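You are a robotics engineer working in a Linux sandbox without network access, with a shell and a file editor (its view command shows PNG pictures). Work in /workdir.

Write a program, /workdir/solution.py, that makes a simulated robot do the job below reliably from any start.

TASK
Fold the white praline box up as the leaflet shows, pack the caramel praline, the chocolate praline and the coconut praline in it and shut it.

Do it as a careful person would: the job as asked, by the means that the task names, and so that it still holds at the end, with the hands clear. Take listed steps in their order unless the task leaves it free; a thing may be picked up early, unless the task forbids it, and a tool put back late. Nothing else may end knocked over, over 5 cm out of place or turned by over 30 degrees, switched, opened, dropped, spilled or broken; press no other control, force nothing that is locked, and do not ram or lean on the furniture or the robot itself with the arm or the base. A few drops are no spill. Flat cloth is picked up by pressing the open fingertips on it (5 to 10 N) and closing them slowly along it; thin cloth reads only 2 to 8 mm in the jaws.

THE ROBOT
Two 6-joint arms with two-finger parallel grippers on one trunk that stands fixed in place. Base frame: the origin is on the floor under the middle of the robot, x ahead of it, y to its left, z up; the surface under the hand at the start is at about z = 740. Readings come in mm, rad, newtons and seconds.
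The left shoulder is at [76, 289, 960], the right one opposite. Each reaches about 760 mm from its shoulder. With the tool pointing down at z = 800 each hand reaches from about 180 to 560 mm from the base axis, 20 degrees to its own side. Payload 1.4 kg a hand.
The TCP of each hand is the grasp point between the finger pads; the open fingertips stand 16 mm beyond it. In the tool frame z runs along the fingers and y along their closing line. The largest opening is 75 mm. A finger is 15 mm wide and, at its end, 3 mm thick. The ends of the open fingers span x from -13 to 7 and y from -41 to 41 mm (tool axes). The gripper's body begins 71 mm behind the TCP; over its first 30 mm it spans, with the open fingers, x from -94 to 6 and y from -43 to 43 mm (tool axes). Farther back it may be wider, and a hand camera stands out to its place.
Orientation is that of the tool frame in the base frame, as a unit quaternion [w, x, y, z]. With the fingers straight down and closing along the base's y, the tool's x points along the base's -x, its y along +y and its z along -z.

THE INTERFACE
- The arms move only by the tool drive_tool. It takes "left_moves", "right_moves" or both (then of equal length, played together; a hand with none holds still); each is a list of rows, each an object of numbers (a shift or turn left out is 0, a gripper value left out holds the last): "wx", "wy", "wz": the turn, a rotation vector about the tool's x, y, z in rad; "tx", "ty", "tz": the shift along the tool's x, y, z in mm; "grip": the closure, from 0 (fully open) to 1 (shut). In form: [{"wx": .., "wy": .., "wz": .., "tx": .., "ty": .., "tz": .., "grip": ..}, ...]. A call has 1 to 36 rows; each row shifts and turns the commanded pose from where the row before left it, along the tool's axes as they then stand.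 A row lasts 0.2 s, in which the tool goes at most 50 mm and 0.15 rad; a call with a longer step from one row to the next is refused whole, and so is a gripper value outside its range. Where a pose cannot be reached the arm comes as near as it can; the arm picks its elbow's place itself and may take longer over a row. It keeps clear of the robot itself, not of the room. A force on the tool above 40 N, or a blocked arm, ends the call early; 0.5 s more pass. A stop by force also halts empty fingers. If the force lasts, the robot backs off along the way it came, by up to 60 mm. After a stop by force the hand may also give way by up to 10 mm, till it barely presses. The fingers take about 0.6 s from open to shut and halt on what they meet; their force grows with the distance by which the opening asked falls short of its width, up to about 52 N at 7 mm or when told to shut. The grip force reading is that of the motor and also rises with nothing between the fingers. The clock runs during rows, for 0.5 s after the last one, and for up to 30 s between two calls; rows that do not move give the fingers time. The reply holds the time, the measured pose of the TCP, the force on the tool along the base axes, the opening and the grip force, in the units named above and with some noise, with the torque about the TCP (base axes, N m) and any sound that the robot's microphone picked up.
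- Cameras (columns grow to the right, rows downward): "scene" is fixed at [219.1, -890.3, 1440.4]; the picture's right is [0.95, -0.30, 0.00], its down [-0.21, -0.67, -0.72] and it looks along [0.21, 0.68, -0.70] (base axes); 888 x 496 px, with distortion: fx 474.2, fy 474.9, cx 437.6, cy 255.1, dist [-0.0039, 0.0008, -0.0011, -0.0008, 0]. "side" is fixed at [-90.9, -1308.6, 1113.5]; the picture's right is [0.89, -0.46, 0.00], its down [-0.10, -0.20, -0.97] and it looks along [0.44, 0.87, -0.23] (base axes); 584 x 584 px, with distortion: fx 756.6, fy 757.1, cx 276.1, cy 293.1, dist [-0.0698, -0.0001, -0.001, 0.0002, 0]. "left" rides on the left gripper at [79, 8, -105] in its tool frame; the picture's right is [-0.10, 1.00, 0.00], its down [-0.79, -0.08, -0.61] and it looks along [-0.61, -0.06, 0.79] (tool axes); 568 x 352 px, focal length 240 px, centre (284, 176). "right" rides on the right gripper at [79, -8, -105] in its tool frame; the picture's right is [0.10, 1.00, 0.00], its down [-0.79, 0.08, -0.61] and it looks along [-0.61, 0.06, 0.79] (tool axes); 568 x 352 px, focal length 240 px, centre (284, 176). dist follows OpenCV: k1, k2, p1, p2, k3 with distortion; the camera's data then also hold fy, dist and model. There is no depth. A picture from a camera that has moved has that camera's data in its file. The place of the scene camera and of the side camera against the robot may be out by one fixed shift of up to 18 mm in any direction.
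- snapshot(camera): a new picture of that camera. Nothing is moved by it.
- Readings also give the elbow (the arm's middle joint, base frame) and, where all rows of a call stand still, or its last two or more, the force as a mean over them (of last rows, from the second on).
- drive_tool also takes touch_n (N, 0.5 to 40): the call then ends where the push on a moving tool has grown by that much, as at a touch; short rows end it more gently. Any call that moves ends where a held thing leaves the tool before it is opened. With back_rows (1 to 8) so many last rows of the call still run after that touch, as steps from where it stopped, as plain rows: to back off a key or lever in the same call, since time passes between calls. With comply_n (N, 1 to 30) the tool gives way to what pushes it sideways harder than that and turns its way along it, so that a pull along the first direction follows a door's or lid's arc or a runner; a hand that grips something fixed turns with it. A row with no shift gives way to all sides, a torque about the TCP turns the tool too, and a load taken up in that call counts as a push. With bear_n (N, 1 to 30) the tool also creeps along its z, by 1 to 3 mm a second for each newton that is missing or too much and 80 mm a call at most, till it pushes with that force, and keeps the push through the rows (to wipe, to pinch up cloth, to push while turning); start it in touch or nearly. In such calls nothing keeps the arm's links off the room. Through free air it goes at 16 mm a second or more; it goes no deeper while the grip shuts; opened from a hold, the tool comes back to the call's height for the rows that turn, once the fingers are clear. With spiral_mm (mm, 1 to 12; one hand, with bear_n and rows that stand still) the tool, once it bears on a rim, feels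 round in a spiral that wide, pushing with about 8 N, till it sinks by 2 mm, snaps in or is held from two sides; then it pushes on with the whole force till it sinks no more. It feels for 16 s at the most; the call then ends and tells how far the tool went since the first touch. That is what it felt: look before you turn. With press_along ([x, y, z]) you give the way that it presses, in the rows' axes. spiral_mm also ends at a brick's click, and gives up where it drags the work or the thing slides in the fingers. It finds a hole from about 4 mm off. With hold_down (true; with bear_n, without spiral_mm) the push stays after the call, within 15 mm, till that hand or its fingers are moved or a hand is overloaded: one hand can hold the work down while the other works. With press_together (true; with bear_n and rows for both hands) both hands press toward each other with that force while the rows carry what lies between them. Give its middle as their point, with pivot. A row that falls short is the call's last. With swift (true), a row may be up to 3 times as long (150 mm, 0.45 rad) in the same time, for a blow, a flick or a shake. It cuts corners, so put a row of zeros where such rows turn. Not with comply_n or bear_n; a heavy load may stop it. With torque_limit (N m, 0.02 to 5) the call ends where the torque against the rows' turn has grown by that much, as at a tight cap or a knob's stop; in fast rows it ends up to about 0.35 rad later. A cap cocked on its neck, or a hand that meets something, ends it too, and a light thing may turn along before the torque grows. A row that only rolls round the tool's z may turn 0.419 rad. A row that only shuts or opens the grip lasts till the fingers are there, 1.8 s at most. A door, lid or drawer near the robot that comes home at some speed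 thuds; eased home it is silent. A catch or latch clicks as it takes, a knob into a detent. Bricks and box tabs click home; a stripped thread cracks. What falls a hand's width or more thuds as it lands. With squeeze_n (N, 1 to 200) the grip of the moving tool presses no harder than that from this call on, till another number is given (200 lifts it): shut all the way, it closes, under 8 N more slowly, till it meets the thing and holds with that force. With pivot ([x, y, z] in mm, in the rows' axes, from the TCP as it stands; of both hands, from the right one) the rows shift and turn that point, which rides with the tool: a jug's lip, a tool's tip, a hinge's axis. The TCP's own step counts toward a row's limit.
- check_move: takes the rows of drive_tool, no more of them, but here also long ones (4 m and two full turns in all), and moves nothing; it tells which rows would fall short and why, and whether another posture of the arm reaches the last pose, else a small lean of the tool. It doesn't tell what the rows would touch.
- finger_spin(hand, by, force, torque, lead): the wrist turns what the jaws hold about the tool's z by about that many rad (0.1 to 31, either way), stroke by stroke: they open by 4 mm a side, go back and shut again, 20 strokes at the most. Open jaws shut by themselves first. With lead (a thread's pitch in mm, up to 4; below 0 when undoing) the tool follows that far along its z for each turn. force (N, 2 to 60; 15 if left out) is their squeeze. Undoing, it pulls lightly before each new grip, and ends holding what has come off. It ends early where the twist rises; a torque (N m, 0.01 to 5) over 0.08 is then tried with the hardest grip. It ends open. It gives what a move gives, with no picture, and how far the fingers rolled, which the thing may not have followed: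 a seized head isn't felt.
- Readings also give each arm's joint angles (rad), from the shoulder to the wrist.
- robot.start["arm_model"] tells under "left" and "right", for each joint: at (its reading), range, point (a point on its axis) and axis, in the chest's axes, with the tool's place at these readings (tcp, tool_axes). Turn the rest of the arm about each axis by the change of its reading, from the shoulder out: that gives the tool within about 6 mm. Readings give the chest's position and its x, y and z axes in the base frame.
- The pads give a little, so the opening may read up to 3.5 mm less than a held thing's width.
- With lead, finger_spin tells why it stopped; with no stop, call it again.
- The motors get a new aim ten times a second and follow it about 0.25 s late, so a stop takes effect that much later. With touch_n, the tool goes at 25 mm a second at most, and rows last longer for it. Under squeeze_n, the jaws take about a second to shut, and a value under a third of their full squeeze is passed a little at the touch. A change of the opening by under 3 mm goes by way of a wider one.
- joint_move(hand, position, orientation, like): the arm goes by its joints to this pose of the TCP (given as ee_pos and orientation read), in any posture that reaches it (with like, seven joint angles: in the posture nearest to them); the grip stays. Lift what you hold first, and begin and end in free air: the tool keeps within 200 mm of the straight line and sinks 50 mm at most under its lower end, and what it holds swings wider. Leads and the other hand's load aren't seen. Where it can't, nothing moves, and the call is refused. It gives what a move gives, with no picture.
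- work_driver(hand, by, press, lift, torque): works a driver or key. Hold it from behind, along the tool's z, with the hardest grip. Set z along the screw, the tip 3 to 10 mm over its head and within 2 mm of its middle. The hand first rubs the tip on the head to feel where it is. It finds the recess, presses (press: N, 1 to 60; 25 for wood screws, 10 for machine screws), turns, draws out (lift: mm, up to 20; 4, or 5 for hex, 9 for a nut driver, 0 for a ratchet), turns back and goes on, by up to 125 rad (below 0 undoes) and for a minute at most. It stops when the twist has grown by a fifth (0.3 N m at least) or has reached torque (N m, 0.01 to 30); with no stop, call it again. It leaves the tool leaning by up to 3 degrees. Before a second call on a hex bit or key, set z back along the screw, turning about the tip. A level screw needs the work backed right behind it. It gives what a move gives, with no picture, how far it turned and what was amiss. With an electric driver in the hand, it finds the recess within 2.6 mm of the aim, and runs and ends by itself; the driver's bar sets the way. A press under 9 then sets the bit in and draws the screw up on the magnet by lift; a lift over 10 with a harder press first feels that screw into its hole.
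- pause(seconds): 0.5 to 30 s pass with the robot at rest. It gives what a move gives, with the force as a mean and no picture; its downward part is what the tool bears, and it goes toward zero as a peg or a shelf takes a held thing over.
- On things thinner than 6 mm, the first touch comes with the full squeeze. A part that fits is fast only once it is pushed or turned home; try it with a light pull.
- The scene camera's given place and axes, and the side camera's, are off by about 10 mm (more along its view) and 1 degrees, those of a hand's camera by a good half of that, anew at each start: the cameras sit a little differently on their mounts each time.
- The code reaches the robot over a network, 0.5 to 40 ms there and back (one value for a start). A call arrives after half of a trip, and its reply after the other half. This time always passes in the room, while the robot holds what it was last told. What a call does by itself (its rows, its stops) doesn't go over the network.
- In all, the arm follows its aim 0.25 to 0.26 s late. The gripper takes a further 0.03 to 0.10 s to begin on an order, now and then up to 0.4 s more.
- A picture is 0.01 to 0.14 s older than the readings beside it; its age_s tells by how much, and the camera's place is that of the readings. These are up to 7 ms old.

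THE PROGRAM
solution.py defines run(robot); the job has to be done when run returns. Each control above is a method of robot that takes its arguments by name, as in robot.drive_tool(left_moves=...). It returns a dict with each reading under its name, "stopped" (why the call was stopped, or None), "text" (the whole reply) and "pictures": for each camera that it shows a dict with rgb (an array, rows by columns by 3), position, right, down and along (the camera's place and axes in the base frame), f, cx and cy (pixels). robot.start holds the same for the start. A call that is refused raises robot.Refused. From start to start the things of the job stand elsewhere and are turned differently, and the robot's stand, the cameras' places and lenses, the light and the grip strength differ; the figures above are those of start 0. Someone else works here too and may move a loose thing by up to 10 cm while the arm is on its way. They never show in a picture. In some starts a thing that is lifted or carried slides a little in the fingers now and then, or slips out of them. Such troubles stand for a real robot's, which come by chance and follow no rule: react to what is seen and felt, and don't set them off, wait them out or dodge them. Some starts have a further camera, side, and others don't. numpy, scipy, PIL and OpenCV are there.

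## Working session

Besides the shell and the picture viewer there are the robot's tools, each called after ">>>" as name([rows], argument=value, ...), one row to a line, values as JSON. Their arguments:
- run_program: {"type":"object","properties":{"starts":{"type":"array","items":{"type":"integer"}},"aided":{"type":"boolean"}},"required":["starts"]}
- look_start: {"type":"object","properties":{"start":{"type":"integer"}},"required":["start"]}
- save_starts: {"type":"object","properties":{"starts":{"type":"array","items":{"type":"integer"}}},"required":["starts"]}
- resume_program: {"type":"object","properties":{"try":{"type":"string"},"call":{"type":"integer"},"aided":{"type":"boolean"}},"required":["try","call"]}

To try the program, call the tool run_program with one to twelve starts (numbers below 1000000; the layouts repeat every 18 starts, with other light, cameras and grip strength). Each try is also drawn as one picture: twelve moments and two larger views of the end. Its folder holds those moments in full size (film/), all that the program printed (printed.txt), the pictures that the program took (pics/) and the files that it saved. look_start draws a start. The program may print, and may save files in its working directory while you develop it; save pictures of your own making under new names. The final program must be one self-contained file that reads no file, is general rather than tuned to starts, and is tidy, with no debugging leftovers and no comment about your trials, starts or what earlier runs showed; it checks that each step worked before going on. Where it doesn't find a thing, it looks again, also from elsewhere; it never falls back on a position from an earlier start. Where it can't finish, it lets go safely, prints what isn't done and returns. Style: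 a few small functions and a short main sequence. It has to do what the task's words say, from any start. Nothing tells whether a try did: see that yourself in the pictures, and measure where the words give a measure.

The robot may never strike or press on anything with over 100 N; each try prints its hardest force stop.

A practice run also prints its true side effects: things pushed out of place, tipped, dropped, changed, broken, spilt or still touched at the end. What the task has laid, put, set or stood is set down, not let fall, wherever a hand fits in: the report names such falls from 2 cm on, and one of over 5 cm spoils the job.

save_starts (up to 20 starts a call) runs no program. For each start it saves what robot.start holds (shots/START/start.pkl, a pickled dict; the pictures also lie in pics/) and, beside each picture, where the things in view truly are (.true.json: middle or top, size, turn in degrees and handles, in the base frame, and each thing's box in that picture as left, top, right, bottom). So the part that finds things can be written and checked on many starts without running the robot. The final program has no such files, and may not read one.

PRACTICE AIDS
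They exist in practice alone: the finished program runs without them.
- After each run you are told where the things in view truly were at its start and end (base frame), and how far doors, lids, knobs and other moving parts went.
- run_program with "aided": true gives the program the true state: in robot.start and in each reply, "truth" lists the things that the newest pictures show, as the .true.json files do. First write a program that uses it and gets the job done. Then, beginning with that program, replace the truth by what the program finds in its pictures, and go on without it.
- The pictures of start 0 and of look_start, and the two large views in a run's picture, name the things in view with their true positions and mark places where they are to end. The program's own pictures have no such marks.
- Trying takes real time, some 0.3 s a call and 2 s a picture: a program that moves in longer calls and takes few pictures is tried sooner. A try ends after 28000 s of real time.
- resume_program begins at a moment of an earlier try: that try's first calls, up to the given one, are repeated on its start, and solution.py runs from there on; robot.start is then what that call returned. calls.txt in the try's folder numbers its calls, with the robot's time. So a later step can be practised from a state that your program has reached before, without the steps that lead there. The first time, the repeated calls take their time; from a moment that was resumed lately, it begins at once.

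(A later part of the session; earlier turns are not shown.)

```bash
cd /workdir/src; ls -la; cat p1_arm.py
```

```text
total 104
drwxr-xr-x  2 agent agent  4096 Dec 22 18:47 .
drwxr-xr-x 10 agent agent  4096 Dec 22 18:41 ..
-rw-r--r--  1 agent agent  4506 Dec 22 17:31 dev.py
-rw-r--r--  1 agent agent  3274 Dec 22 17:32 fake.py
-rw-r--r--  1 agent agent  1953 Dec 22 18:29 main.py
-rw-r--r--  1 agent agent   680 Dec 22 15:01 main_seq.py
-rwxr-xr-x  1 agent agent   807 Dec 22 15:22 mk.py
-rwxr-xr-x  1 agent agent   326 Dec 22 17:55 out.sh
-rw-r--r--  1 agent agent 12239 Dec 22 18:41 p1_arm.py
-rw-r--r--  1 agent agent  5229 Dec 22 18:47 p2_box.py
-rw-r--r--  1 agent agent  7982 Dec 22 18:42 p3_see.py
-rw-r--r--  1 agent agent  1057 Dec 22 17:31 p3_truth.py
-rw-r--r--  1 agent agent 18294 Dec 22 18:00 p4_task.py
-rwxr-xr-x  1 agent agent  1414 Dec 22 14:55 pics.py
-rw-r--r--  1 agent agent   810 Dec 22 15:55 scratch.py
-rw-r--r--  1 agent agent    12 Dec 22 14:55 vis.txt
-rw-r--r--  1 agent agent  1042 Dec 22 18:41 vt.py
"""Folds the praline box, packs the three pralines and shuts it.

Units are mm, degrees and newtons. A hand's pose is that of the point between its fingertips.
"""
from collections import namedtuple

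import cv2
import numpy as np
from numpy.linalg import inv, norm
from scipy.optimize import least_squares
from scipy.spatial import ConvexHull
from scipy.spatial.transform import Rotation

TABLE = 740.0
DOWN = np.diag([1.0, -1.0, -1.0])


class Failed(Exception):
    """A step of the job could not be done."""


class Stopped(Failed):
    """An arm's move ended early."""


# ---------------------------------------------------------------- geometry

def cos(degrees):
    return np.cos(np.radians(degrees))


def sin(degrees):
    return np.sin(np.radians(degrees))


def dot(a, b):
    return (a * b).sum(-1)


def unit(vectors):
    return vectors / (norm(vectors, axis=-1, keepdims=True) + 1e-9)


def rotation(vector):
    return cv2.Rodrigues(np.array(vector, float))[0]


def rotvec(matrix):
    return Rotation.from_matrix(matrix).as_rotvec()


def turn(x=0, y=0, z=0):
    return rotation(np.radians([x, y, z]))


def pose(point=(0, 0, 0), axes=np.eye(3)):
    frame = np.eye(4)
    frame[:3, :3], frame[:3, 3] = axes, point
    return frame


def carry(frame, points):
    return np.asarray(points, float) @ frame[:3, :3].T + frame[:3, 3]


def apart(a, b):
    """The shift and the rotation vector from pose a to pose b, in a's axes."""
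    change = inv(a) @ b
    return change[:3, 3], rotvec(change[:3, :3])


def blend(a, b, share):
    shift, twist = apart(a, b)
    return a @ pose(shift * share, rotation(twist * share))


# ---------------------------------------------------------------- arms

JOINTS = [0, 1, 3, 4, 5, 6]
FINGERTIP = pose([0, 0, 16])
SERVO = np.array([78, 78, 78, 13, 13, 13.0])             # N m/rad
FLEX = np.radians([0.05, 0.05, 0.12, 0.6, 0.6, 0.6])     # rad/(N m), not in the readings
LAG = np.array([6.5, 14, 12, 11, 19, 11]) / 1000         # rad lost to friction
PLAY = np.radians([0.15, 0, 0, 0.03, 0.14, 0.05])        # backlash behind the readings
NO_FORCE = np.zeros(3)

Step = namedtuple("Step", "pose gap force", defaults=[None, NO_FORCE])


class Arm:
    """One soft arm, commanded in true fingertip poses and pushing forces."""

    def __init__(self, robot, name):
        self.robot, self.name, self.reply = robot, name, robot.start
        model = robot.start["arm_model"][name]
        chest = pose(robot.start["chest position"], np.transpose(robot.start["chest axes"]))
        self.zero, self.limits = np.array(model["at"])[JOINTS], np.array(model["range"])[JOINTS]
        self.points = carry(chest, model["point"])[JOINTS]
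        self.axes = [chest[:3, :3] @ axis / norm(axis) for axis in np.array(model["axis"])[JOINTS]]
        self.tool = chest @ pose(model["tcp"], rotation(rotvec(np.transpose(model["tool_axes"])))) @ FINGERTIP
        self.base, self.offsets, self.slack = np.eye(4), np.zeros(6), np.zeros(6)
        self.command = self.chain(self.joints())[0]
        self.gap, self.asked, self.squeeze = self.opening(), self.opening(), None
        self.aim, self.force, self.lead = self.command, NO_FORCE, np.zeros(6)

    def joints(self):
        return np.array(self.reply[self.name + "_joint angles"])[JOINTS]

    def opening(self):
        return self.reply[self.name + "_opening"]

    def chain(self, joints):
        """The hand's pose, and a point and the axis of each joint."""
        frame, points, axes = np.eye(4), [], []
        for point, axis, angle in zip(self.points, self.axes, joints - self.zero):
            points.append(carry(frame, point))
            axes.append(frame[:3, :3] @ axis)
            spin = rotation(axis * angle)
            frame = frame @ pose(point - spin @ point, spin)
        return frame @ self.tool, np.array(points), np.array(axes)

    def solve(self, goal, joints=None):
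        """True joint angles for a true pose, and how far they are from their limits (below 0: no reach)."""
        goal, joints = inv(self.base) @ goal, np.array(self.zero if joints is None else joints)
        for _ in range(40):
            hand, points, axes = self.chain(joints)
            error = np.r_[(goal[:3, 3] - hand[:3, 3]) / 300, rotvec(goal[:3, :3] @ hand[:3, :3].T)]
            if abs(error).max() < 2e-4:
                joints[5] = (joints[5] + np.pi) % (2 * np.pi) - np.pi
                return joints, min(*(joints - self.limits[:, 0]), *(self.limits[:, 1] - joints), joints[2] - 0.25)
            slope = np.hstack([np.cross(axes, hand[:3, 3] - points) / 300, axes])
            change = np.linalg.solve(slope @ slope.T + 1e-4 * np.eye(6), slope @ error)
            joints += change * min(1, 0.4 / abs(change).max())
            joints[2] = np.clip(joints[2], 0.25, 3.1)
        return joints, -1

    def reaches(self, goal, margin=0.05):
        corners = carry(goal, [[x, y, z] for x in (-90, 0) for y in (-50, 50) for z in (-105, -165, -235)] + [[95, 0, -125]])
        on_platform = (corners[:, 0] < 165) & (corners[:, 2] < 925) & (corners[:, 2] > 835)
        return not on_platform.any() and self.solve(goal)[1] > margin

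    def sag(self, joints):
        """How far the arm's weight bends each joint beyond its reading."""
        hand, points, axes = self.chain(joints)
        centres = [*(points[1:4] + points[2:5]) / 2, points[4], carry(hand, [-37, 0, -145])]
        torque = np.zeros(6)
        for count, (centre, kg) in enumerate(zip(centres, (1.47, 0.98, 0.47, 0.4, 0.95)), 2):
            torque[:count] -= np.cross(axes[:count], centre - points[:count])[:, 2] * kg * 0.00981
        return FLEX * torque

    def now(self):
        joints = self.joints()
        return self.base @ self.chain(joints + self.offsets + self.sag(joints))[0]

    def order(self, joints, force=NO_FORCE, side=0.0):
        """The pose to command so that the joints come to these true angles while the hand pushes."""
        hand, points, axes = self.chain(joints)
        torque = np.cross(axes, carry(hand, [0, side, 0]) - points) @ force / 1000
        return self.chain(joints - self.offsets - self.sag(joints) + self.lead + torque * (1 / SERVO + FLEX / 2))[0]

    def travel(self, goal, gap=None):
        """Goes through free air by the joints."""
        joints, margin = self.solve(goal)
        if margin < 0:
            raise Failed(f"the {self.name} hand cannot reach {goal[:3, 3].round()}")
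        change = joints - self.offsets - self.sag(joints) - self.joints()
        self.lead, self.slack = np.clip(change, -LAG, LAG), PLAY * np.tanh(change / 0.03)
        command = self.order(joints)
        tcp = command @ inv(FINGERTIP)
        try:
            self.reply = self.robot.joint_move(
                hand=self.name, position=tcp[:3, 3].tolist(), like=np.insert(joints, 2, 0).tolist(),
                orientation=np.roll(Rotation.from_matrix(tcp[:3, :3]).as_quat(), 1).tolist())
            self.command, self.aim, self.force = command, goal, NO_FORCE
        except self.robot.Refused:
            way = np.linspace(self.solve(self.aim, self.joints())[0], joints, 8)
            self.move([Step(self.base @ self.chain(angles)[0]) for angles in way], 200, 38)
        if gap is not None and abs(gap - self.gap) > 3:
            self.move([Step(goal, gap)])
        self.settle()

    def settle(self):
        """In free air: takes the pose where friction has left the arm as the start of the next move."""
        wanted = self.solve(self.aim, self.joints())[0]
        self.aim = self.now()
        self.lead += wanted - self.solve(self.aim, wanted)[0]

    def move(self, steps, speed=120, spin=28, finger=0):
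        """Follows the steps with one fingertip (finger -1 or 1) or their middle (0). A step with a gap ends a hold."""
        last = Step(self.aim @ pose([0, finger * self.gap / 2, 0]), self.gap, self.force)
        joints, plan = self.solve(self.aim, self.joints())[0], []
        for step in steps:
            jaws_move = step.gap is not None
            step = step if jaws_move else step._replace(gap=last.gap)
            shift, twist = apart(last.pose, step.pose)
            seconds = max(norm(shift) / speed, np.degrees(norm(twist)) / spin,
                          abs(step.gap - last.gap) / (2 * speed), norm(step.force - last.force) / 20)
            for share in np.linspace(0, 1, int(seconds / 0.2 + 2))[1:]:
                gap = last.gap + (step.gap - last.gap) * share
                aim = blend(last.pose, step.pose, share) @ pose([0, -finger * gap / 2, 0])
                before, (joints, margin) = joints, self.solve(aim, joints)
                if margin < 0:
                    raise Failed(f"the {self.name} hand cannot reach {aim[:3, 3].round()}")
                plan.append((aim, joints, joints - before, gap, last.force + (step.force - last.force) * share,
                             jaws_move and not 0 < (1 - share) * abs(step.gap - last.gap) <= 3.1))
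            last = step
        rows, squeeze = [], self.squeeze
        for self.aim, joints, change, self.gap, self.force, jaws_move in plan:
            self.lead = np.clip(self.lead + 5 * change, -LAG, LAG)
            rows += self.rows_to(self.order(joints, self.force, finger * self.gap / 2))
            if jaws_move and abs(self.gap - self.asked) > 3.1:
                self.asked, self.squeeze = np.clip(self.gap, 0, 75), None
                rows[-1]["grip"] = float(1 - self.asked / 75)
        self.drive(rows, squeeze)

    def rows_to(self, command):
        start, end, self.command = self.command @ inv(FINGERTIP), command @ inv(FINGERTIP), command
        shift, twist = apart(start, end)
        way = [blend(start, end, share) for share in np.linspace(0, 1, int(max(norm(shift) / 48, norm(twist) / 0.14)) + 2)]
        return [dict(zip(("tx", "ty", "tz", "wx", "wy", "wz"), np.ravel(apart(a, b)).tolist())) for a, b in zip(way, way[1:])]

    def drive(self, rows, squeeze):
        for first in range(0, len(rows), 36):
            self.reply = self.robot.drive_tool(**{self.name + "_moves": rows[first:first + 36]}, squeeze_n=squeeze or 200)
            if self.reply["stopped"] or "out of reach" in self.reply["text"]:
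                self.command, self.aim, self.gap = self.chain(self.joints())[0], self.now(), self.opening()
                self.force, self.lead = NO_FORCE, np.zeros(6)
                if "left the tool" in self.reply["text"]:
                    return
                raise Stopped(f"the {self.name} arm was stopped: {self.reply['stopped'] or 'out of reach'}")
        if self.squeeze:
            self.gap = self.opening()

    def shut(self, squeeze=200, finger=0):
        """Squeezes the jaws while one finger, or their middle, stays in place. Gives the width held."""
        before, self.squeeze, self.asked = self.gap, squeeze, 0
        self.drive([{"grip": 1.0}] + [{"tx": 0.0}] * 4, squeeze)
        self.aim = self.aim @ pose([0, finger * (before - self.gap) / 2, 0])
        return self.gap

    def wait(self, seconds):
        self.reply = self.robot.pause(seconds=float(np.clip(seconds, 0.5, 30)))

    def withdraw(self, height=110, gap=None):
        """Draws the fingers back to this height over the table, leaning where the reach asks for it."""
        rise = max(TABLE + height - self.aim[2, 3], 0)
        first = pose([0, 0, min(rise, 45)]) @ self.aim
        self.move([Step(self.leaning(first), gap), Step(self.leaning(pose([0, 0, rise]) @ self.aim))])

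    def leaning(self, goal, margin=0.05):
        """The pose itself, or else the least lean of it toward the shoulder that is in reach."""
        out = goal[:2, 3] - self.points[0, :2]
        for lean in range(0, 50, 4):
            leant = pose(goal[:3, 3], turn(*np.array([out[1], -out[0]]) * lean / norm(out)) @ goal[:3, :3])
            if self.solve(leant)[1] > margin:
                return leant
        raise Failed(f"the {self.name} hand cannot reach {goal[:3, 3].round()}")

    def approach(self, goal, gap, height=110):
        """Travels to above the pose and comes down to it."""
        self.travel(self.leaning(pose([0, 0, max(TABLE + height - goal[2, 3], 20)]) @ goal))
        self.move([Step(self.leaning(goal, 0.01), gap)])
        self.settle()
```

```bash
cd /workdir/src; cat p2_box.py p3_see.py
```

```text
# ---------------------------------------------------------------- the box

# The flat blank in the box's frame: x toward the front wall, y toward the near side.
Panel = namedtuple("Panel", "parent hinge heading width outline")
CARD = 3.0


def whole(half):
    return half + [(x, -y) for x, y in half[::-1]]


def side_panels(side, sign):
    """The side, its ears and the lid's wing on one half of the blank."""
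    panels = {
        "side": ("base", (0, 96.5), 90, 49.8, [(100, 96.5), (100, 146.3), (-96.7, 146.3), (-96.7, 96.5)]),
        "front ear": (side + " side", (100, 96.5), 0, 60,
                      [(100, 98.5), (160.4, 98.5), (160.4, 134), (141, 144.4), (100, 144.4)]),
        "back ear": (side + " side", (-96.7, 96.5), 180, 57,
                     [(-96.7, 144.4), (-133.4, 144.4), (-153.3, 134.4), (-153.3, 98.5), (-96.7, 98.5)]),
        "wing": ("lid", (-255, 91.8), 90, 42, [(-155, 91.8), (-160.5, 103.5), (-171, 115), (-184.5, 125),
                                               (-200.6, 133.8), (-319.3, 133.8), (-334.8, 91.8)])}
    return {f"{side} {name}": Panel(parent, (x, sign * y), sign * heading, width, (np.array(outline) * [1, sign])[::sign])
            for name, (parent, (x, y), heading, width, outline) in panels.items()}


PANELS = {
    "base": Panel(None, (0, 0), 0, 0, whole([(-100, -96.5), (103.2, -96.5)])),
    "front wall": Panel("base", (103.2, 0), 0, 50.2, whole([(103.2, -93.5), (153.4, -93.5)])),
    "wall top": Panel("front wall", (153.4, 0), 0, 6.6, whole([(153.4, -93.5), (160, -93.3)])),
    "inner wall": Panel("wall top", (160, 0), 0, 47, whole(
        [(160, -93.3), (207, -90), (207, -70), (209.5, -68), (209.5, -37), (207, -35)])),
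    "back wall": Panel("base", (-100, 0), 180, 50, whole([(-150, -93.5), (-100, -93.5)])),
    "lid": Panel("back wall", (-150, 0), 180, 192.5, whole([(-342.5, -91.8), (-150, -91.8)])),
    "tuck flap": Panel("lid", (-342.5, 0), 180, 41, whole([(-383.4, -75.7), (-342.5, -87)])),
    **side_panels("near", 1), **side_panels("far", -1)}
CREASES = {name: pose([*panel.hinge, CARD / 2], turn(z=panel.heading)) for name, panel in PANELS.items() if panel.parent}
BOUNDS = {name: ConvexHull(panel.outline).equations for name, panel in PANELS.items()}


def rim_points():
    """Points along all panels' outlines: their panel, place, direction and whether the card is cut there."""
    rim = []
    for name, panel in PANELS.items():
        corners = np.c_[panel.outline, np.full(len(panel.outline), CARD / 2)]
        creases = [inv(crease) for other, crease in CREASES.items() if name in (other, PANELS[other].parent)]
        for a, b in zip(corners, np.roll(corners, -1, 0)):
            cut, way = all(abs(carry(crease, (a + b) / 2)[0]) > 1 for crease in creases), (b - a) / norm(b - a)
            rim += [(name, point, way, cut) for point in np.linspace(a + 3 * way, b - 3 * way, round(norm(b - a) / 4 - 1))]
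    return [np.array(column) for column in zip(*rim)]


RIM_PANEL, RIM_PLACE, RIM_WAY, RIM_CUT = rim_points()
RIM_INDEX = np.array([list(PANELS).index(name) for name in RIM_PANEL])
WHOLE_RIM = np.ones(len(RIM_INDEX), bool)


def hanging_from(names):
    """Marks the rim points that move with these creases."""
    moved = set(names)
    for name, panel in PANELS.items():
        if panel.parent in moved:
            moved.add(name)
    return np.isin(RIM_PANEL, list(moved))


class Box(dict):
    """Where the box lies (x, y, heading) and the angle of each crease."""

    def frames(self):
        """For each panel, the pose that takes the flat blank's coordinates to the room."""
        frames = {"base": pose([self["x"], self["y"], TABLE], turn(z=self["heading"]))}
        for name, crease in CREASES.items():
            frames[name] = frames[PANELS[name].parent] @ crease @ pose(axes=turn(y=-self[name])) @ inv(crease)
        return frames

    def frame(self, name="base"):
        return self.frames()[name]

    def hinge(self, name):
        """A crease in the room: x across it and outward, z up from the panel that carries it."""
        return self.frame(PANELS[name].parent) @ CREASES[name]

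    def rim(self, eye):
        """The rim points on the faces turned to an eye, the rim's direction, and the way out of the panel."""
        frames = np.array(list(self.frames().values()))[RIM_INDEX]
        points = np.einsum("nij,nj->ni", frames[:, :3, :3], RIM_PLACE) + frames[:, :3, 3]
        ways, normals = np.einsum("nij,nj->ni", frames[:, :3, :3], RIM_WAY), frames[:, :3, 2]
        return points + CARD / 2 * normals * np.sign(dot(normals, eye - points))[:, None], ways, np.cross(ways, normals)

    def depth(self, eye, points):
        """How far from the eye the rays to these points meet the card."""
        rays, nearest = unit(points - eye), np.full(len(points), np.inf)
        for name, frame in self.frames().items():
            origin, local = carry(inv(frame), eye), rays @ frame[:3, :3]
            far = (CARD / 2 - origin[2]) / (local[:, 2] + 1e-12)
            inside = (np.c_[origin[:2] + far[:, None] * local[:, :2], np.ones(len(far))] @ BOUNDS[name].T).max(1) < 1
            nearest = np.where(inside & (far > 0), np.minimum(far, nearest), nearest)
        return nearest


# ---------------------------------------------------------------- seeing

PLACE = ["x", "y", "heading"]
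PLAN = np.stack(np.meshgrid(np.arange(0, 900, 4.0), np.arange(-900, 600, 4.0), [TABLE], indexing="ij"), -1)[:, :, 0]
FINGER_ENDS = np.array([[5, -39, -2], [5, 39, -2.0]])

Edges = namedtuple("Edges", "index pixels normals")


def sample(image, pixels):
    pixels = np.clip(pixels, -9, 9999).astype(np.float32)
    return cv2.remap(image, pixels[..., 0], pixels[..., 1], cv2.INTER_LINEAR)


def white_of(rgb):
    """The colour of lit card in a picture that shows much of it."""
    return np.median(rgb[rgb[..., 2] >= np.percentile(rgb[..., 2], 85)], 0)


def stuff(colours):
    """Which colours are of card, of wood and of the dark robot."""
    red, brown = colours[..., 0], colours[..., 2] < 0.7 * colours[..., 0]
    dark = (red < 0.2) | (~brown & (red < 0.36))
    return ~brown & ~dark, brown & ~dark, dark


class View:
    """A hand camera's picture, balanced so that card is white."""

    def __init__(self, picture, white, camera):
        self.image, self.camera = (picture["rgb"] / white).astype(np.float32), camera
        self.focal, self.centre = picture["f"], np.array([picture["cx"], picture["cy"]]) - 0.5

    def pixels(self, points):
        local = carry(inv(self.camera), points)
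        return self.centre + self.focal * local[..., :2] / np.maximum(local[..., 2:], 1)

    def colours(self, points):
        return sample(self.image, self.pixels(points))

    def expected(self, box, among):
        """The box's edges that should show: its outline, and cut edges that face the camera."""
        eye, index = self.camera[:3, 3], np.flatnonzero(among)
        points, ways, outs = (column[index] for column in box.rim(eye))
        across = unit(np.cross(ways, points - eye))
        across *= np.sign(dot(across, outs))[:, None]
        pixels = self.pixels(points)
        normals = unit(self.pixels(points + ways) - pixels)[:, ::-1] * [1, -1]
        normals *= np.sign(dot(normals, self.pixels(points + across) - pixels))[:, None]
        shown = np.isinf(box.depth(eye, points + 4 * across)) | RIM_CUT[index] & (dot(outs, unit(eye - points)) > 0.4)
        shown &= (box.depth(eye, points) > norm(points - eye, axis=1) - 4) & (dot(across, outs) > 0.06)
        shown &= (abs(pixels - self.centre) < self.centre - 6).all(1)
        return Edges(index[shown], pixels[shown], normals[shown])

    def match(self, box, among, reach):
        """The edges found within reach pixels of the expected ones, how far off, and how many were sought."""
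        index, pixels, normals = self.expected(box, among)
        steps = np.arange(-reach - 5, reach + 5.1, 0.5)
        colours = sample(self.image, np.vstack([pixels[:, None] + steps[:, None] * normals[:, None],
                                                np.zeros((1, len(steps), 2))]))[:-1]
        (card, _, dark), blue = stuff(colours), colours[..., 2]
        drop, hidden = -np.gradient(blue, axis=1), np.roll(dark, -10, 1) & np.roll(dark, -7, 1)
        real = np.roll(card, 4, 1) & ~hidden & (np.roll(blue, -3, 1) < 0.82 * np.roll(blue, 3, 1))
        real &= (drop >= np.roll(drop, 1, 1)) & (drop >= np.roll(drop, -1, 1)) & (abs(steps) <= reach)
        near = (real * drop / (1 + 2 * (steps / reach) ** 2)).argmax(1)[:, None] + np.arange(-2, 3)
        weights = np.maximum(np.take_along_axis(drop, near, 1), 1e-4) ** 2
        off, found = dot(weights, steps[near]) / weights.sum(1), real.any(1)
        sought = found | ~(hidden | np.roll(dark, 4, 1))[:, len(steps) // 2]
        return Edges(index[found], (pixels + off[:, None] * normals)[found], normals[found]), off[found], sought.sum()

    def support(self, box, among):
        """How many rim points the picture bears out, less a charge for those it does not."""
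        _, off, sought = self.match(box, among, 2.5)
        return np.sum(1 / (1 + (off / 1.5) ** 2)) - 0.35 * sought

    def misfit(self, points, edges):
        return dot(self.pixels(points[edges.index]) - edges.pixels, edges.normals)

    def fit(self, box, keys, among, reaches):
        """The box with these of its values fitted to the picture's edges."""
        def errors(values):
            points = Box(box, **dict(zip(keys, values))).rim(self.camera[:3, 3])[0]
            return np.r_[self.misfit(points, edges), (values - before) / 10]

        for reach in reaches:
            edges, before = self.match(box, among, reach)[0], [box[key] for key in keys]
            box = Box(box, **dict(zip(keys, least_squares(errors, before, loss="cauchy", f_scale=reach / 4, ftol=1e-3).x)))
        return box

    def guesses(self, box, distance, swing):
        """The box itself, then the places within a distance and a swing of it where its silhouette fits best."""
        yield box
        card, wood, _ = np.float32(stuff(self.colours(PLAN)))
        shape = np.float32(np.isfinite(box.depth(self.camera[:3, 3], PLAN.reshape(-1, 3)))).reshape(card.shape)
        middle, angles, scores = (np.array([box["y"], box["x"]]) - PLAN[0, 0, 1::-1]) / 4, np.arange(-swing, swing + 1, 3.0), []
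        for angle in angles:
            move = cv2.getRotationMatrix2D(tuple(middle), angle, 1)
            move[:, 2] += 110 - middle
            inside = cv2.warpAffine(shape, move, (221, 221))
            around = cv2.dilate(inside, np.ones((13, 13))) - inside
            scores.append(sum(cv2.filter2D(image, -1, weights, borderType=cv2.BORDER_CONSTANT)
                              for image, weights in ((card, 0.3 * inside - 0.5 * around), (wood, around - inside))))
        scores = np.where(norm(PLAN[..., :2] - [box["x"], box["y"]], axis=2) < distance, scores, -np.inf)
        for _ in range(12):
            turned, *spot = np.unravel_index(scores.argmax(), scores.shape)
            x, y, _ = PLAN[tuple(spot)]
            yield Box(box, x=x, y=y, heading=box["heading"] + angles[turned])
            scores[max(turned - 4, 0):turned + 5, norm(PLAN[..., :2] - [x, y], axis=2) < 50] = -np.inf

    def share(self, box, among):
        """The share of the expected edges that the picture shows."""
        _, off, sought = self.match(box, among, 2)
        return len(off) / max(sought, 60)

    def track(self, box, names):
        """The box as it lies now, with the named creases measured anew, or None."""
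        steady, fits = ~hanging_from(names), [self.fit(box, PLACE, ~hanging_from(names), (4, 3))]
        for guess in self.guesses(box, 150, 30):
            fits.append(self.fit(guess, PLACE, steady, (18, 12, 8, 4, 3)))
            box = max(fits, key=lambda fit: self.support(fit, steady))
            if self.share(box, steady) > 0.85:
                break
        for name in names:
            box = max((Box(box, **{name: angle}) for angle in range(-40 if "ear" in name else 0, 112, 2)),
                      key=lambda box: self.support(box, hanging_from([name])))
        box = self.fit(box, PLACE + [name for name in CREASES if name in names or abs(box[name]) > 5], WHOLE_RIM, (3, 2))
        return box if self.share(box, WHOLE_RIM) > 0.6 else None

    def blank_edges(self, blank, distance, swing):
        """Finds the flat blank from a camera whose place is in doubt: where it seems to lie and its edges, or None."""
        def errors(change):
            self.camera = before @ pose(change[:3], turn(*change[3:] / 5))
            return np.r_[self.misfit(points, edges), change * reach / 100]

        given = self.camera
        for guess in self.guesses(blank, distance, swing):
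            points = guess.rim(given[:3, 3])[0]
            for reach in (30, 20, 14, 10, 6, 3, 2):
                before, edges = self.camera, self.match(guess, WHOLE_RIM, reach)[0]
                errors(least_squares(errors, np.zeros(6), loss="cauchy", f_scale=reach / 5).x)
            share, self.camera = self.share(guess, WHOLE_RIM), given
            if share > 0.75 and len(edges.index) > 100:
                return guess, edges
```

```bash
cd /workdir/src; cat p4_task.py
```

```text
# ---------------------------------------------------------------- folding

class Section:
    """The upright plane across a crease in which a hand works, its jaws closing across the crease.

    x runs outward from the crease and z up from it; roll leans the hand inward.
    """

    def __init__(self, hinge, outer, lean=0):
        self.hinge, self.outer = hinge, outer
        self.axes = turn(x=lean) @ turn(z=90 * outer) @ DOWN

    def at(self, x, z, roll, gap=None, down=0, inward=0):
        return Step(self.hinge @ pose([x, 0, z], turn(y=-roll) @ self.axes), gap, self.hinge[:3, :3] @ [-inward, 0, -down])

    def place(self, arm, finger=0):
        return carry(inv(self.hinge) @ arm.now(), [0, finger * arm.opening() / 2, 0])[[0, 2]]

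    def roll_limit(self, arm, rolls):
        reached = rolls[0]
        for roll in rolls[1:]:
            if not arm.reaches(self.at(*((32, 45) if roll < 10 else (-20 * sin(roll), 15)), roll).pose, 0.04):
                break
            reached = roll
        return reached


def section_for(arm, hinge):
    """The way to stand over a crease that leaves the most roll, with its outward and inward limits."""
    choices = []
    for outer in (-1, 1):
        for along in (0, -25, 25, -50, 50):
            section = Section(hinge @ pose([0, along, 0]), outer)
            least, most = section.roll_limit(arm, range(4, -17, -4)), section.roll_limit(arm, range(30, 43, 2))
            choices.append((most - 3 * max(least, -12) - abs(along) / 20, section, least, most))
    return max(choices, key=lambda choice: choice[0])[1:]


def prise(arm, section, width, angle, top):
    """Pins the card at a flat flap's crease, squeezes the flap's edge and rolls it up off the table."""
    inner, width = -section.outer, width * cos(angle + 4)
    arm.approach(section.at(width / 2 - 3, 18 + angle, -3).pose, width + 20, 75)
    arm.move([section.at(-13, 0.5, -3), section.at(-13, 0.5, -3, down=10), section.at(-4, 0.5, -4, width + 4, 10),
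              section.at(-4, 0.5, -4, down=21)], 22, finger=inner)
    arm.shut(16, inner)
    arm.move([section.at(1, 1.5, roll, None, min(21, 26 - roll / 4), -min(roll / 8, 4.5)) for roll in (20, top)], spin=15, finger=inner)
    arm.move([section.at(1, 1.5, top - 8, arm.gap + 4, 2), section.at(1, 10, top - 14),
              section.at(-2, 24, top - 22, width + 14), section.at(-2, 60, 5)], 70, finger=inner)


def take_flap(arm, section, width, angle, least_roll):
    """Slips one finger under a raised flap and shuts, which stands it up between the pads.

    Gives the hand's roll and how far the fingertips are from the crease.
    """
    roll = max(least_roll, angle - 90)
    across, along = np.array([cos(roll), sin(roll)]), np.array([-sin(roll), cos(roll)])
    flap = np.array([cos(angle), sin(angle)])
    for radius in range(14, int(width)):
        inner = radius * flap + [0, 2]
        gap = (width * flap - inner) @ across
        if (inner + gap * across)[1] > 0.5:
            break
    middle, depth = inner + gap / 2 * across, (width * flap - inner) @ along
    arm.approach(section.at(*middle + (depth + 12) * along, roll).pose, gap + 16, 75)
    arm.move([section.at(*middle, roll)], 50)
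    arm.move([section.at(*middle, roll, gap, 2), section.at(*(width - depth) * along, roll, 0, 6)], 25)
    if not 1 < arm.shut() < 12:
        raise Failed("the flap is not between the fingers")
    return roll, np.clip(section.place(arm)[1] / cos(roll), 10, width - 5)


def bend_flap(arm, section, radius, roll):
    """Leans a held flap inward and lets it go."""
    arm.move([section.at(-radius * sin(angle), radius * cos(angle), angle, down=10) for angle in np.linspace(0, roll, 4)])
    arm.wait(4)
    arm.move([section.at(0, radius, 0, down=3), section.at(0, radius, 0, 60)])
    arm.withdraw(75)


def press_over(arm, section, angle):
    """Pins the card inside an upright flap with one finger and presses the flap over with the other."""
    roll, radius, inner = 27, 35, -section.outer
    gap = radius * sin(angle) / sin(roll)
    pin = radius * cos(angle) - gap * cos(roll)
    arm.approach(section.at(pin + 40, 55, 5).pose, 75, 75)
    arm.move([section.at(pin, 12, 5)], 50, finger=inner)
    arm.settle()
    arm.move([section.at(pin, 2, 5), section.at(pin, 2, 5, down=15)], 30, finger=inner)
    arm.move([section.at(pin, 2, roll, 45, 15), section.at(pin, 2, roll, gap, 18)], 8, 12, inner)
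    arm.wait(6)
    arm.move([section.at(pin, 2, roll, gap + 25, 12), section.at(pin, 2, 15, 70, 6), section.at(pin, 2, 15)], 15, finger=inner)
    arm.move([section.at(-15, 70, 5)])


def fold_flap(cell, name, wanted):
    """Folds a flap that lies on the table far over, so that it springs back to the wanted angle."""
    arm, width, over = cell.right, PANELS[name].width, (wanted + 4) / 0.6
    for _ in range(10):
        cell.look(arm)
        angle = cell.box[name]
        if angle > wanted - 4:
            return
        section, least, most = section_for(arm, cell.box.hinge(name))
        try:
            if angle < 24:
                prise(arm, section, width, angle, most)
            elif angle < 67:
                bend_flap(arm, section, take_flap(arm, section, width, angle, least)[1], min(over - 90, 36))
            else:
                press_over(arm, section, min(over, 172))
                over += 5
        except Stopped:
            arm.withdraw(75, min(arm.gap + 15, 75))
    raise Failed(f"the {name} does not stay up")


def slide_blank(cell, x, y):
    """Drags the flat blank by pressing on it. The fingers slip a little, so they go farther."""
    arm = cell.right
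    for _ in range(5):
        cell.look(arm)
        shift = np.array([x - cell.box["x"], y - cell.box["y"], 0])
        if norm(shift) < 15:
            return
        start = cell.box.frame() @ pose([-80, 0, CARD], turn(z=90) @ DOWN)
        start, way = pose(-0.2 * shift) @ start, shift / norm(shift)
        end, down = pose(1.3 * shift) @ start, np.array([0, 0, -8.0])
        arm.approach(pose([0, 0, 15]) @ start, 70, 60)
        arm.move([Step(start), Step(start, force=down), Step(start, force=down + 5 * way), Step(end, force=down + 5 * way),
                  Step(end, force=down / 2), Step(pose([0, 0, 40]) @ end)], 55)
    raise Failed("the blank does not slide")


def shift_box(cell, x, y, heading):
    """Slides the box over the table by its far side."""
    arm, box = cell.right, cell.box
    for _ in range(3):
        cell.look(arm)
        if np.hypot(box["x"] - x, box["y"] - y) < 12 and abs(box["heading"] - heading) < 3:
            return
        section, least, _ = section_for(arm, box.hinge("far side") @ pose([0, -25, 0]))
        _, radius = take_flap(arm, section, PANELS["far side"].width, box["far side"], least)
        held = section.at(0, radius + 1, 0).pose
        change = pose([x, y, TABLE], turn(z=heading)) @ inv(box.frame())
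        arm.move([Step(held), Step(change @ held)], 80, 20)
        arm.move([Step(arm.aim, 40)])
        box.state.update(x=x, y=y, heading=heading)
        arm.withdraw(85)
    raise Failed("the box does not slide")


def hold_down(arm, point, heading, lean, newtons=14):
    """Presses the card on the table with both fingertips, the hand leaning toward the heading."""
    spots = [pose(point, turn(z=heading) @ turn(y=lean) @ turn(z=flip) @ DOWN) for flip in (0, 180)]
    spot = max(spots, key=lambda spot: arm.solve(spot)[1])
    arm.approach(pose([0, 0, 15]) @ spot, 36, 90)
    arm.move([Step(spot), Step(spot, force=newtons * (spot[:3, 2] + [0, 0, -2]) / 3)], 50)


def release(arm):
    arm.move([Step(arm.aim)])
    arm.withdraw(90)


def fold_ear(cell, name, folded):
    """Takes an ear from above and twists it round its upright crease."""
    arm, box, panel = cell.right, cell.box, PANELS[name]
    end, side = np.sign(panel.hinge)
    corner = box.frame() @ pose([*panel.hinge, 29], turn(z=panel.heading))
    axes = turn(y=-22) @ turn(z=180) @ DOWN if side > 0 else DOWN

    def holding(angle):
        return corner @ pose(axes=turn(z=-end * side * angle)) @ pose([40, 0, 0], axes)

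    first = next(angle for angle in range(int(box[name]), folded, 3) if arm.reaches(holding(angle), 0.08))
    start = pose(carry(box.frame(name) @ crease(name), [40, 28 * end * side, 0]), holding(first)[:3, :3])
    arm.approach(pose([0, 0, 34]) @ start, 36, 75)
    arm.move([Step(start), Step(holding(first), 3)], 60)
    if not 1 < arm.shut() < 7:
        raise Failed(f"the {name} is not between the fingers")
    arm.move([Step(holding(angle)) for angle in np.linspace(first, folded, 10)], spin=38)
    arm.wait(5)
    cell.look(arm)
    arm.move([Step(holding(angle)) for angle in np.linspace(folded, 90, 4)], spin=38)
    arm.move([Step(arm.aim, 30)])
    arm.withdraw(85)


def lift_inner_wall(cell):
    """Bends the inner wall up a little, the fingers passing between the ears."""
    arm, box = cell.right, cell.box
    for _ in range(5):
        cell.look(arm)
        if box["inner wall"] > 14:
            return
        section = Section(box.hinge("inner wall") @ pose([0, 30, 0]), 1)
        prise(arm, section, PANELS["inner wall"].width, box["inner wall"], 36)
    raise Failed("the inner wall does not lift")


def on_inner_wall(wall, top, inner, radius, off=0):
    """Where a fingertip touches the inner wall's outer face, in the front wall's section."""
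    face = wall + top + inner
    return sum(length * np.array([cos(angle), sin(angle)]) for length, angle in (
        (50.2, wall), (6.6, wall + top), (radius, face), (off + np.interp(face, (90, 200), (4, 1.5)), face - 90)))


def front_section(cell):
    for lean in range(0, 41, 4):
        section = Section(cell.box.hinge("front wall") @ pose([0, 45, 0]), 1, -lean)
        if all(cell.left.reaches(section.at(*place).pose) for place in ((-30, 95, -22), (-15, 14, 8))):
            break
    say("lean", lean)
    return section


def raise_front(cell):
    """Lifts the inner wall's edge with the fingertips, and the front wall with it."""
    arm, box, section = cell.left, cell.box, front_section(cell)
    edge = on_inner_wall(box["front wall"], box["wall top"], box["inner wall"], 47, -4)
    arm.approach(section.at(*edge + [15, 10], -22).pose, 0, 115)
    arm.move([section.at(*edge + [off, -9], -22) for off in (15, 1)], 40)
    arm.move([section.at(*on_inner_wall(wall, 8, inner, 38), -22, None, down, inward) for wall, inner, down, inward in (
        (8, 34, -0.5, 1), (25, 40, -0.5, 1.5), (45, 40, 0, 2), (65, 40, 0, 2), (90, 40, 1, 3))], 40)
    arm.wait(3)
    arm.move([section.at(*on_inner_wall(wall, 0, 25, 38), -22) for wall in (70, 40)], 80)
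    cell.look(arm)


def roll_over(cell):
    """Rolls the inner wall over the ears and pinches it home. Pushing close to its crease folds the wall top too."""
    arm, box, section = cell.left, cell.box, front_section(cell)
    angles = box["front wall"], box["wall top"], box["inner wall"]
    arm.move([section.at(*on_inner_wall(*angles, 11, 15), -22, 26)], finger=-1)
    arm.settle()
    follow(arm, section, CREASE_TOP, 19)
    arm.wait(2)
    follow(arm, section, PINCH_HOME[:3], 0)


def follow(arm, section, stroke, least_gap):
    for *place, roll, down, inward in stroke:
        x, z = on_inner_wall(*place)
        gap = (1.5 - x) / cos(roll) if roll < 0 else (1.5 - x) * cos(roll) + (50 - z) * sin(roll)
        arm.move([section.at(x, z, roll, max(gap, least_gap), down, inward)], 25, finger=-1)


def pinch_home(cell):
    arm, box, section = cell.left, cell.box, front_section(cell)
    follow(arm, section, PINCH_HOME[3:], 0)
    arm.shut(30)
    cell.look(arm)
    ck()
    x, z = section.place(arm, -1)
    for roll in (0, 4, 7):
        arm.move([section.at(x, z - 2, roll, None, 14)], finger=-1)
    arm.move([section.at(x, z - 2, 5, None, 28)], finger=-1)
    arm.wait(2)
    cell.look(arm)
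    arm.move([section.at(x, z - 2, 5, None, 4)], finger=-1)
    arm.move([Step(arm.aim, 40)])
    arm.withdraw(90)
    cell.look(arm)


# the three creases' angles, the fingertip's radius, the hand's roll, its force down and inward
CREASE_TOP = [(70, 0, 30, 11, -22, 0, 2), (90, 5, 35, 11, -22, 2, 4), (90, 35, 42, 11, -22, 9, 6),
              (90, 65, 45, 11, -22, 12, 4), (90, 92, 48, 11, -20, 14, 4)]
PINCH_HOME = [(90, 55, 33, 14, -25, 0, 3), (90, 55, 33, 41, -30, 0, 3), (90, 80, 36, 41, -25, 3, 1),
              (90, 85, 53, 41, -8, 2, 1), (90, 85, 65, 41, 6, 1, 0), (90, 76, 90, 41, 4, 0, -2), (90, 64, 116, 41, 0, 0, -2)]


# ---------------------------------------------------------------- packing

SPOTS = [(-33, 36), (40, -36), (42, 38)]
CARRY_HEIGHT = TABLE + 75


def grip_pose(arm, point, least_lean, others):
    """A pose for a praline at this point, and its lean. The jaws stay level and clear of the other pralines."""
    out = point - arm.points[0]
    for lean in range(least_lean, 56, 3):
        grips = [pose(point, turn(z=np.degrees(np.arctan2(out[1], out[0])) + swing) @ turn(y=-lean) @ turn(z=180) @ DOWN)
                 for swing in (0, 15, -15, 30, -30, 45, -45)]
        grips = [grip for grip in grips if arm.reaches(grip, 0.03) and arm.reaches(drawn_back(grip), 0.03)]
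        if grips:
            return max(grips, key=lambda grip: min([55] + [norm(carry(grip, [0, y, 0]) - other)
                                                          for y in (-40, 40) for other in others])), lean
    raise Failed(f"the {arm.name} hand cannot reach {point.round()}")


def drawn_back(grip):
    rise = CARRY_HEIGHT - grip[2, 3]
    return pose([*-0.6 * rise * grip[:2, 2], rise]) @ grip


def pack(cell, name, spot):
    arm, others = cell.left, [point for other, point in cell.pralines.items() if other != name]
    target = carry(cell.box.frame(), [*spot, CARD + 4])
    grip, lean = grip_pose(arm, cell.pralines[name] - [0, 0, 4.5], grip_pose(arm, target, 0, others)[1], others)
    place, _ = grip_pose(arm, target, min(lean, 24), others)
    arm.travel(drawn_back(grip), 75)
    cell.look(arm)
    arm.move([Step(pose([0, 0, 20]) @ grip), Step(grip), Step(grip, 60)], 70)
    if not 40 < arm.shut(12) < 60:
        raise Failed("no praline")
    arm.move([Step(pose([0, 0, 20]) @ grip), Step(drawn_back(grip))], 70)
    cell.look(arm)
    arm.move([Step(drawn_back(place))], 150)
    cell.look(arm)
    arm.move([Step(pose([0, 0, 20]) @ place), Step(place), Step(place, force=np.array([0, 0, -2.0]))], 60)
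    arm.move([Step(place, 66), Step(pose([0, 0, 20]) @ place), Step(drawn_back(place))], 70)
    arm.withdraw(120)
    cell.look(arm)


# ---------------------------------------------------------------- shutting

def on_lid(wall, lid, radius, off=0):
    """A point by the lid's outer face, in the back wall's section."""
    return sum(length * np.array([cos(angle), sin(angle)])
               for length, angle in ((50, wall), (radius, wall + lid), (off, wall + lid - 90)))


def back_up(cell):
    """Sets the left fingertips against the front wall, so that the box cannot slide away."""
    front = Section(cell.box.hinge("front wall"), 1)
    cell.left.withdraw(110)
    cell.left.approach(front.at(12, 28, -40).pose, 0, 90)
    cell.left.move([front.at(5, 28, -40)], 40)


def lift_lid(cell):
    """Raises the lid by its tuck flap, so that it stays off the table."""
    arm, box = cell.right, cell.box
    cell.look(arm)
    section = Section(box.hinge("back wall"), -1, 24)

    def holding(angle):
        return section.at(*on_lid(angle, 0, 192.5, -radius), angle)

    _, radius = take_flap(arm, Section(box.hinge("tuck flap") @ pose([0, 0, 2]), -1, 24), PANELS["tuck flap"].width, box["tuck flap"], -12)
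    radius += 2
    arm.move([holding(angle) for angle in range(0, 69, 4)])
    arm.wait(4)
    arm.move([holding(angle) for angle in range(64, 23, -4)])
    arm.move([Step(arm.aim, 70), Step(arm.aim @ pose([0, 0, -45]))])
    cell.look(arm)


def swing_lid(cell):
    """Pushes the raised lid over from behind till its wings are between the sides."""
    arm, box = cell.right, cell.box
    section = Section(box.hinge("back wall"), -1, 14)
    wall, lid = box["back wall"], box["lid"]
    corner = on_lid(wall, lid, 194)
    arm.move([section.at(*corner + [45, 60], -15, 0), section.at(*corner + [30, -25], -25)])
    arm.move([section.at(*on_lid(angle, lid, 194) + [-6, -25], -25) for angle in np.linspace(wall, 88 - lid, 8)], 80)
    ck()
    arm.move([section.at(*on_lid(90, angle, radius, 3), roll) for angle, radius, roll in (
        (10, 160, -25), (20, 145, -25), (30, 130, -28), (40, 115, -31), (50, 105, -34), (60, 100, -37), (68, 100, -40))], 70)


def tuck_in(cell):
    """One left finger holds the lid down while the other folds the tuck flap in behind the front wall."""
    arm, box = cell.left, cell.box
    front, back = Section(box.hinge("front wall"), 1), Section(box.hinge("back wall"), -1, 14)

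    def touches(rise, tuck):
        corner = np.array([-205 + 192.5 * cos(rise), 50 + 192.5 * sin(rise)])
        return [corner + length * np.array([cos(angle), sin(angle)]) + 2 * np.array([-sin(angle), cos(angle)])
                for length, angle in ((-17, rise), (28, rise - tuck))]

    def fork(rise, tuck, push=0):
        on_top, on_flap = touches(rise, tuck)
        x, z = on_flap - on_top
        return front.at(*on_top, np.degrees(np.arctan2(z, x)), np.hypot(x, z), 0, push)

    free = box["tuck flap"]
    arm.move([front.at(50, 40, -40), front.at(50, 120, -30), front.at(-15, 160, -21, 42)])
    arm.move([fork(17, free)], 50, finger=-1)
    cell.look(arm)
    cell.right.move([back.at(-85, 120, -40), back.at(25, 85, -35), back.at(18, 36, -30)])
    cell.right.move([back.at(4, 36, -30, inward=1.5)], 30)
    ck()
    cell.look(arm)
    arm.move([fork(17, tuck, push) for tuck, push in zip(np.linspace(free, 104, 4), (2, 3, 4, 4))], 20, 15, -1)
    cell.look(arm)
    arm.move([fork(9, 100, 4)], 25, 15, -1)
    cell.look(arm)
    arm.move([front.at(*touches(8, 90)[0], -30, 65)], 25, finger=-1)
    arm.move([front.at(*touches(0, 90)[0], -20, down=2), front.at(*touches(-1, 90)[0], -20, down=6)], 25, finger=-1)
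    arm.wait(5)
    cell.look(arm)
    arm.move([Step(arm.aim)])
    arm.withdraw(170)
    cell.right.move([back.at(30, 45, -30)])
    cell.right.withdraw(170)
    arm.wait(10)
    cell.look(arm)
    cell.robot.snapshot(camera="scene")
```

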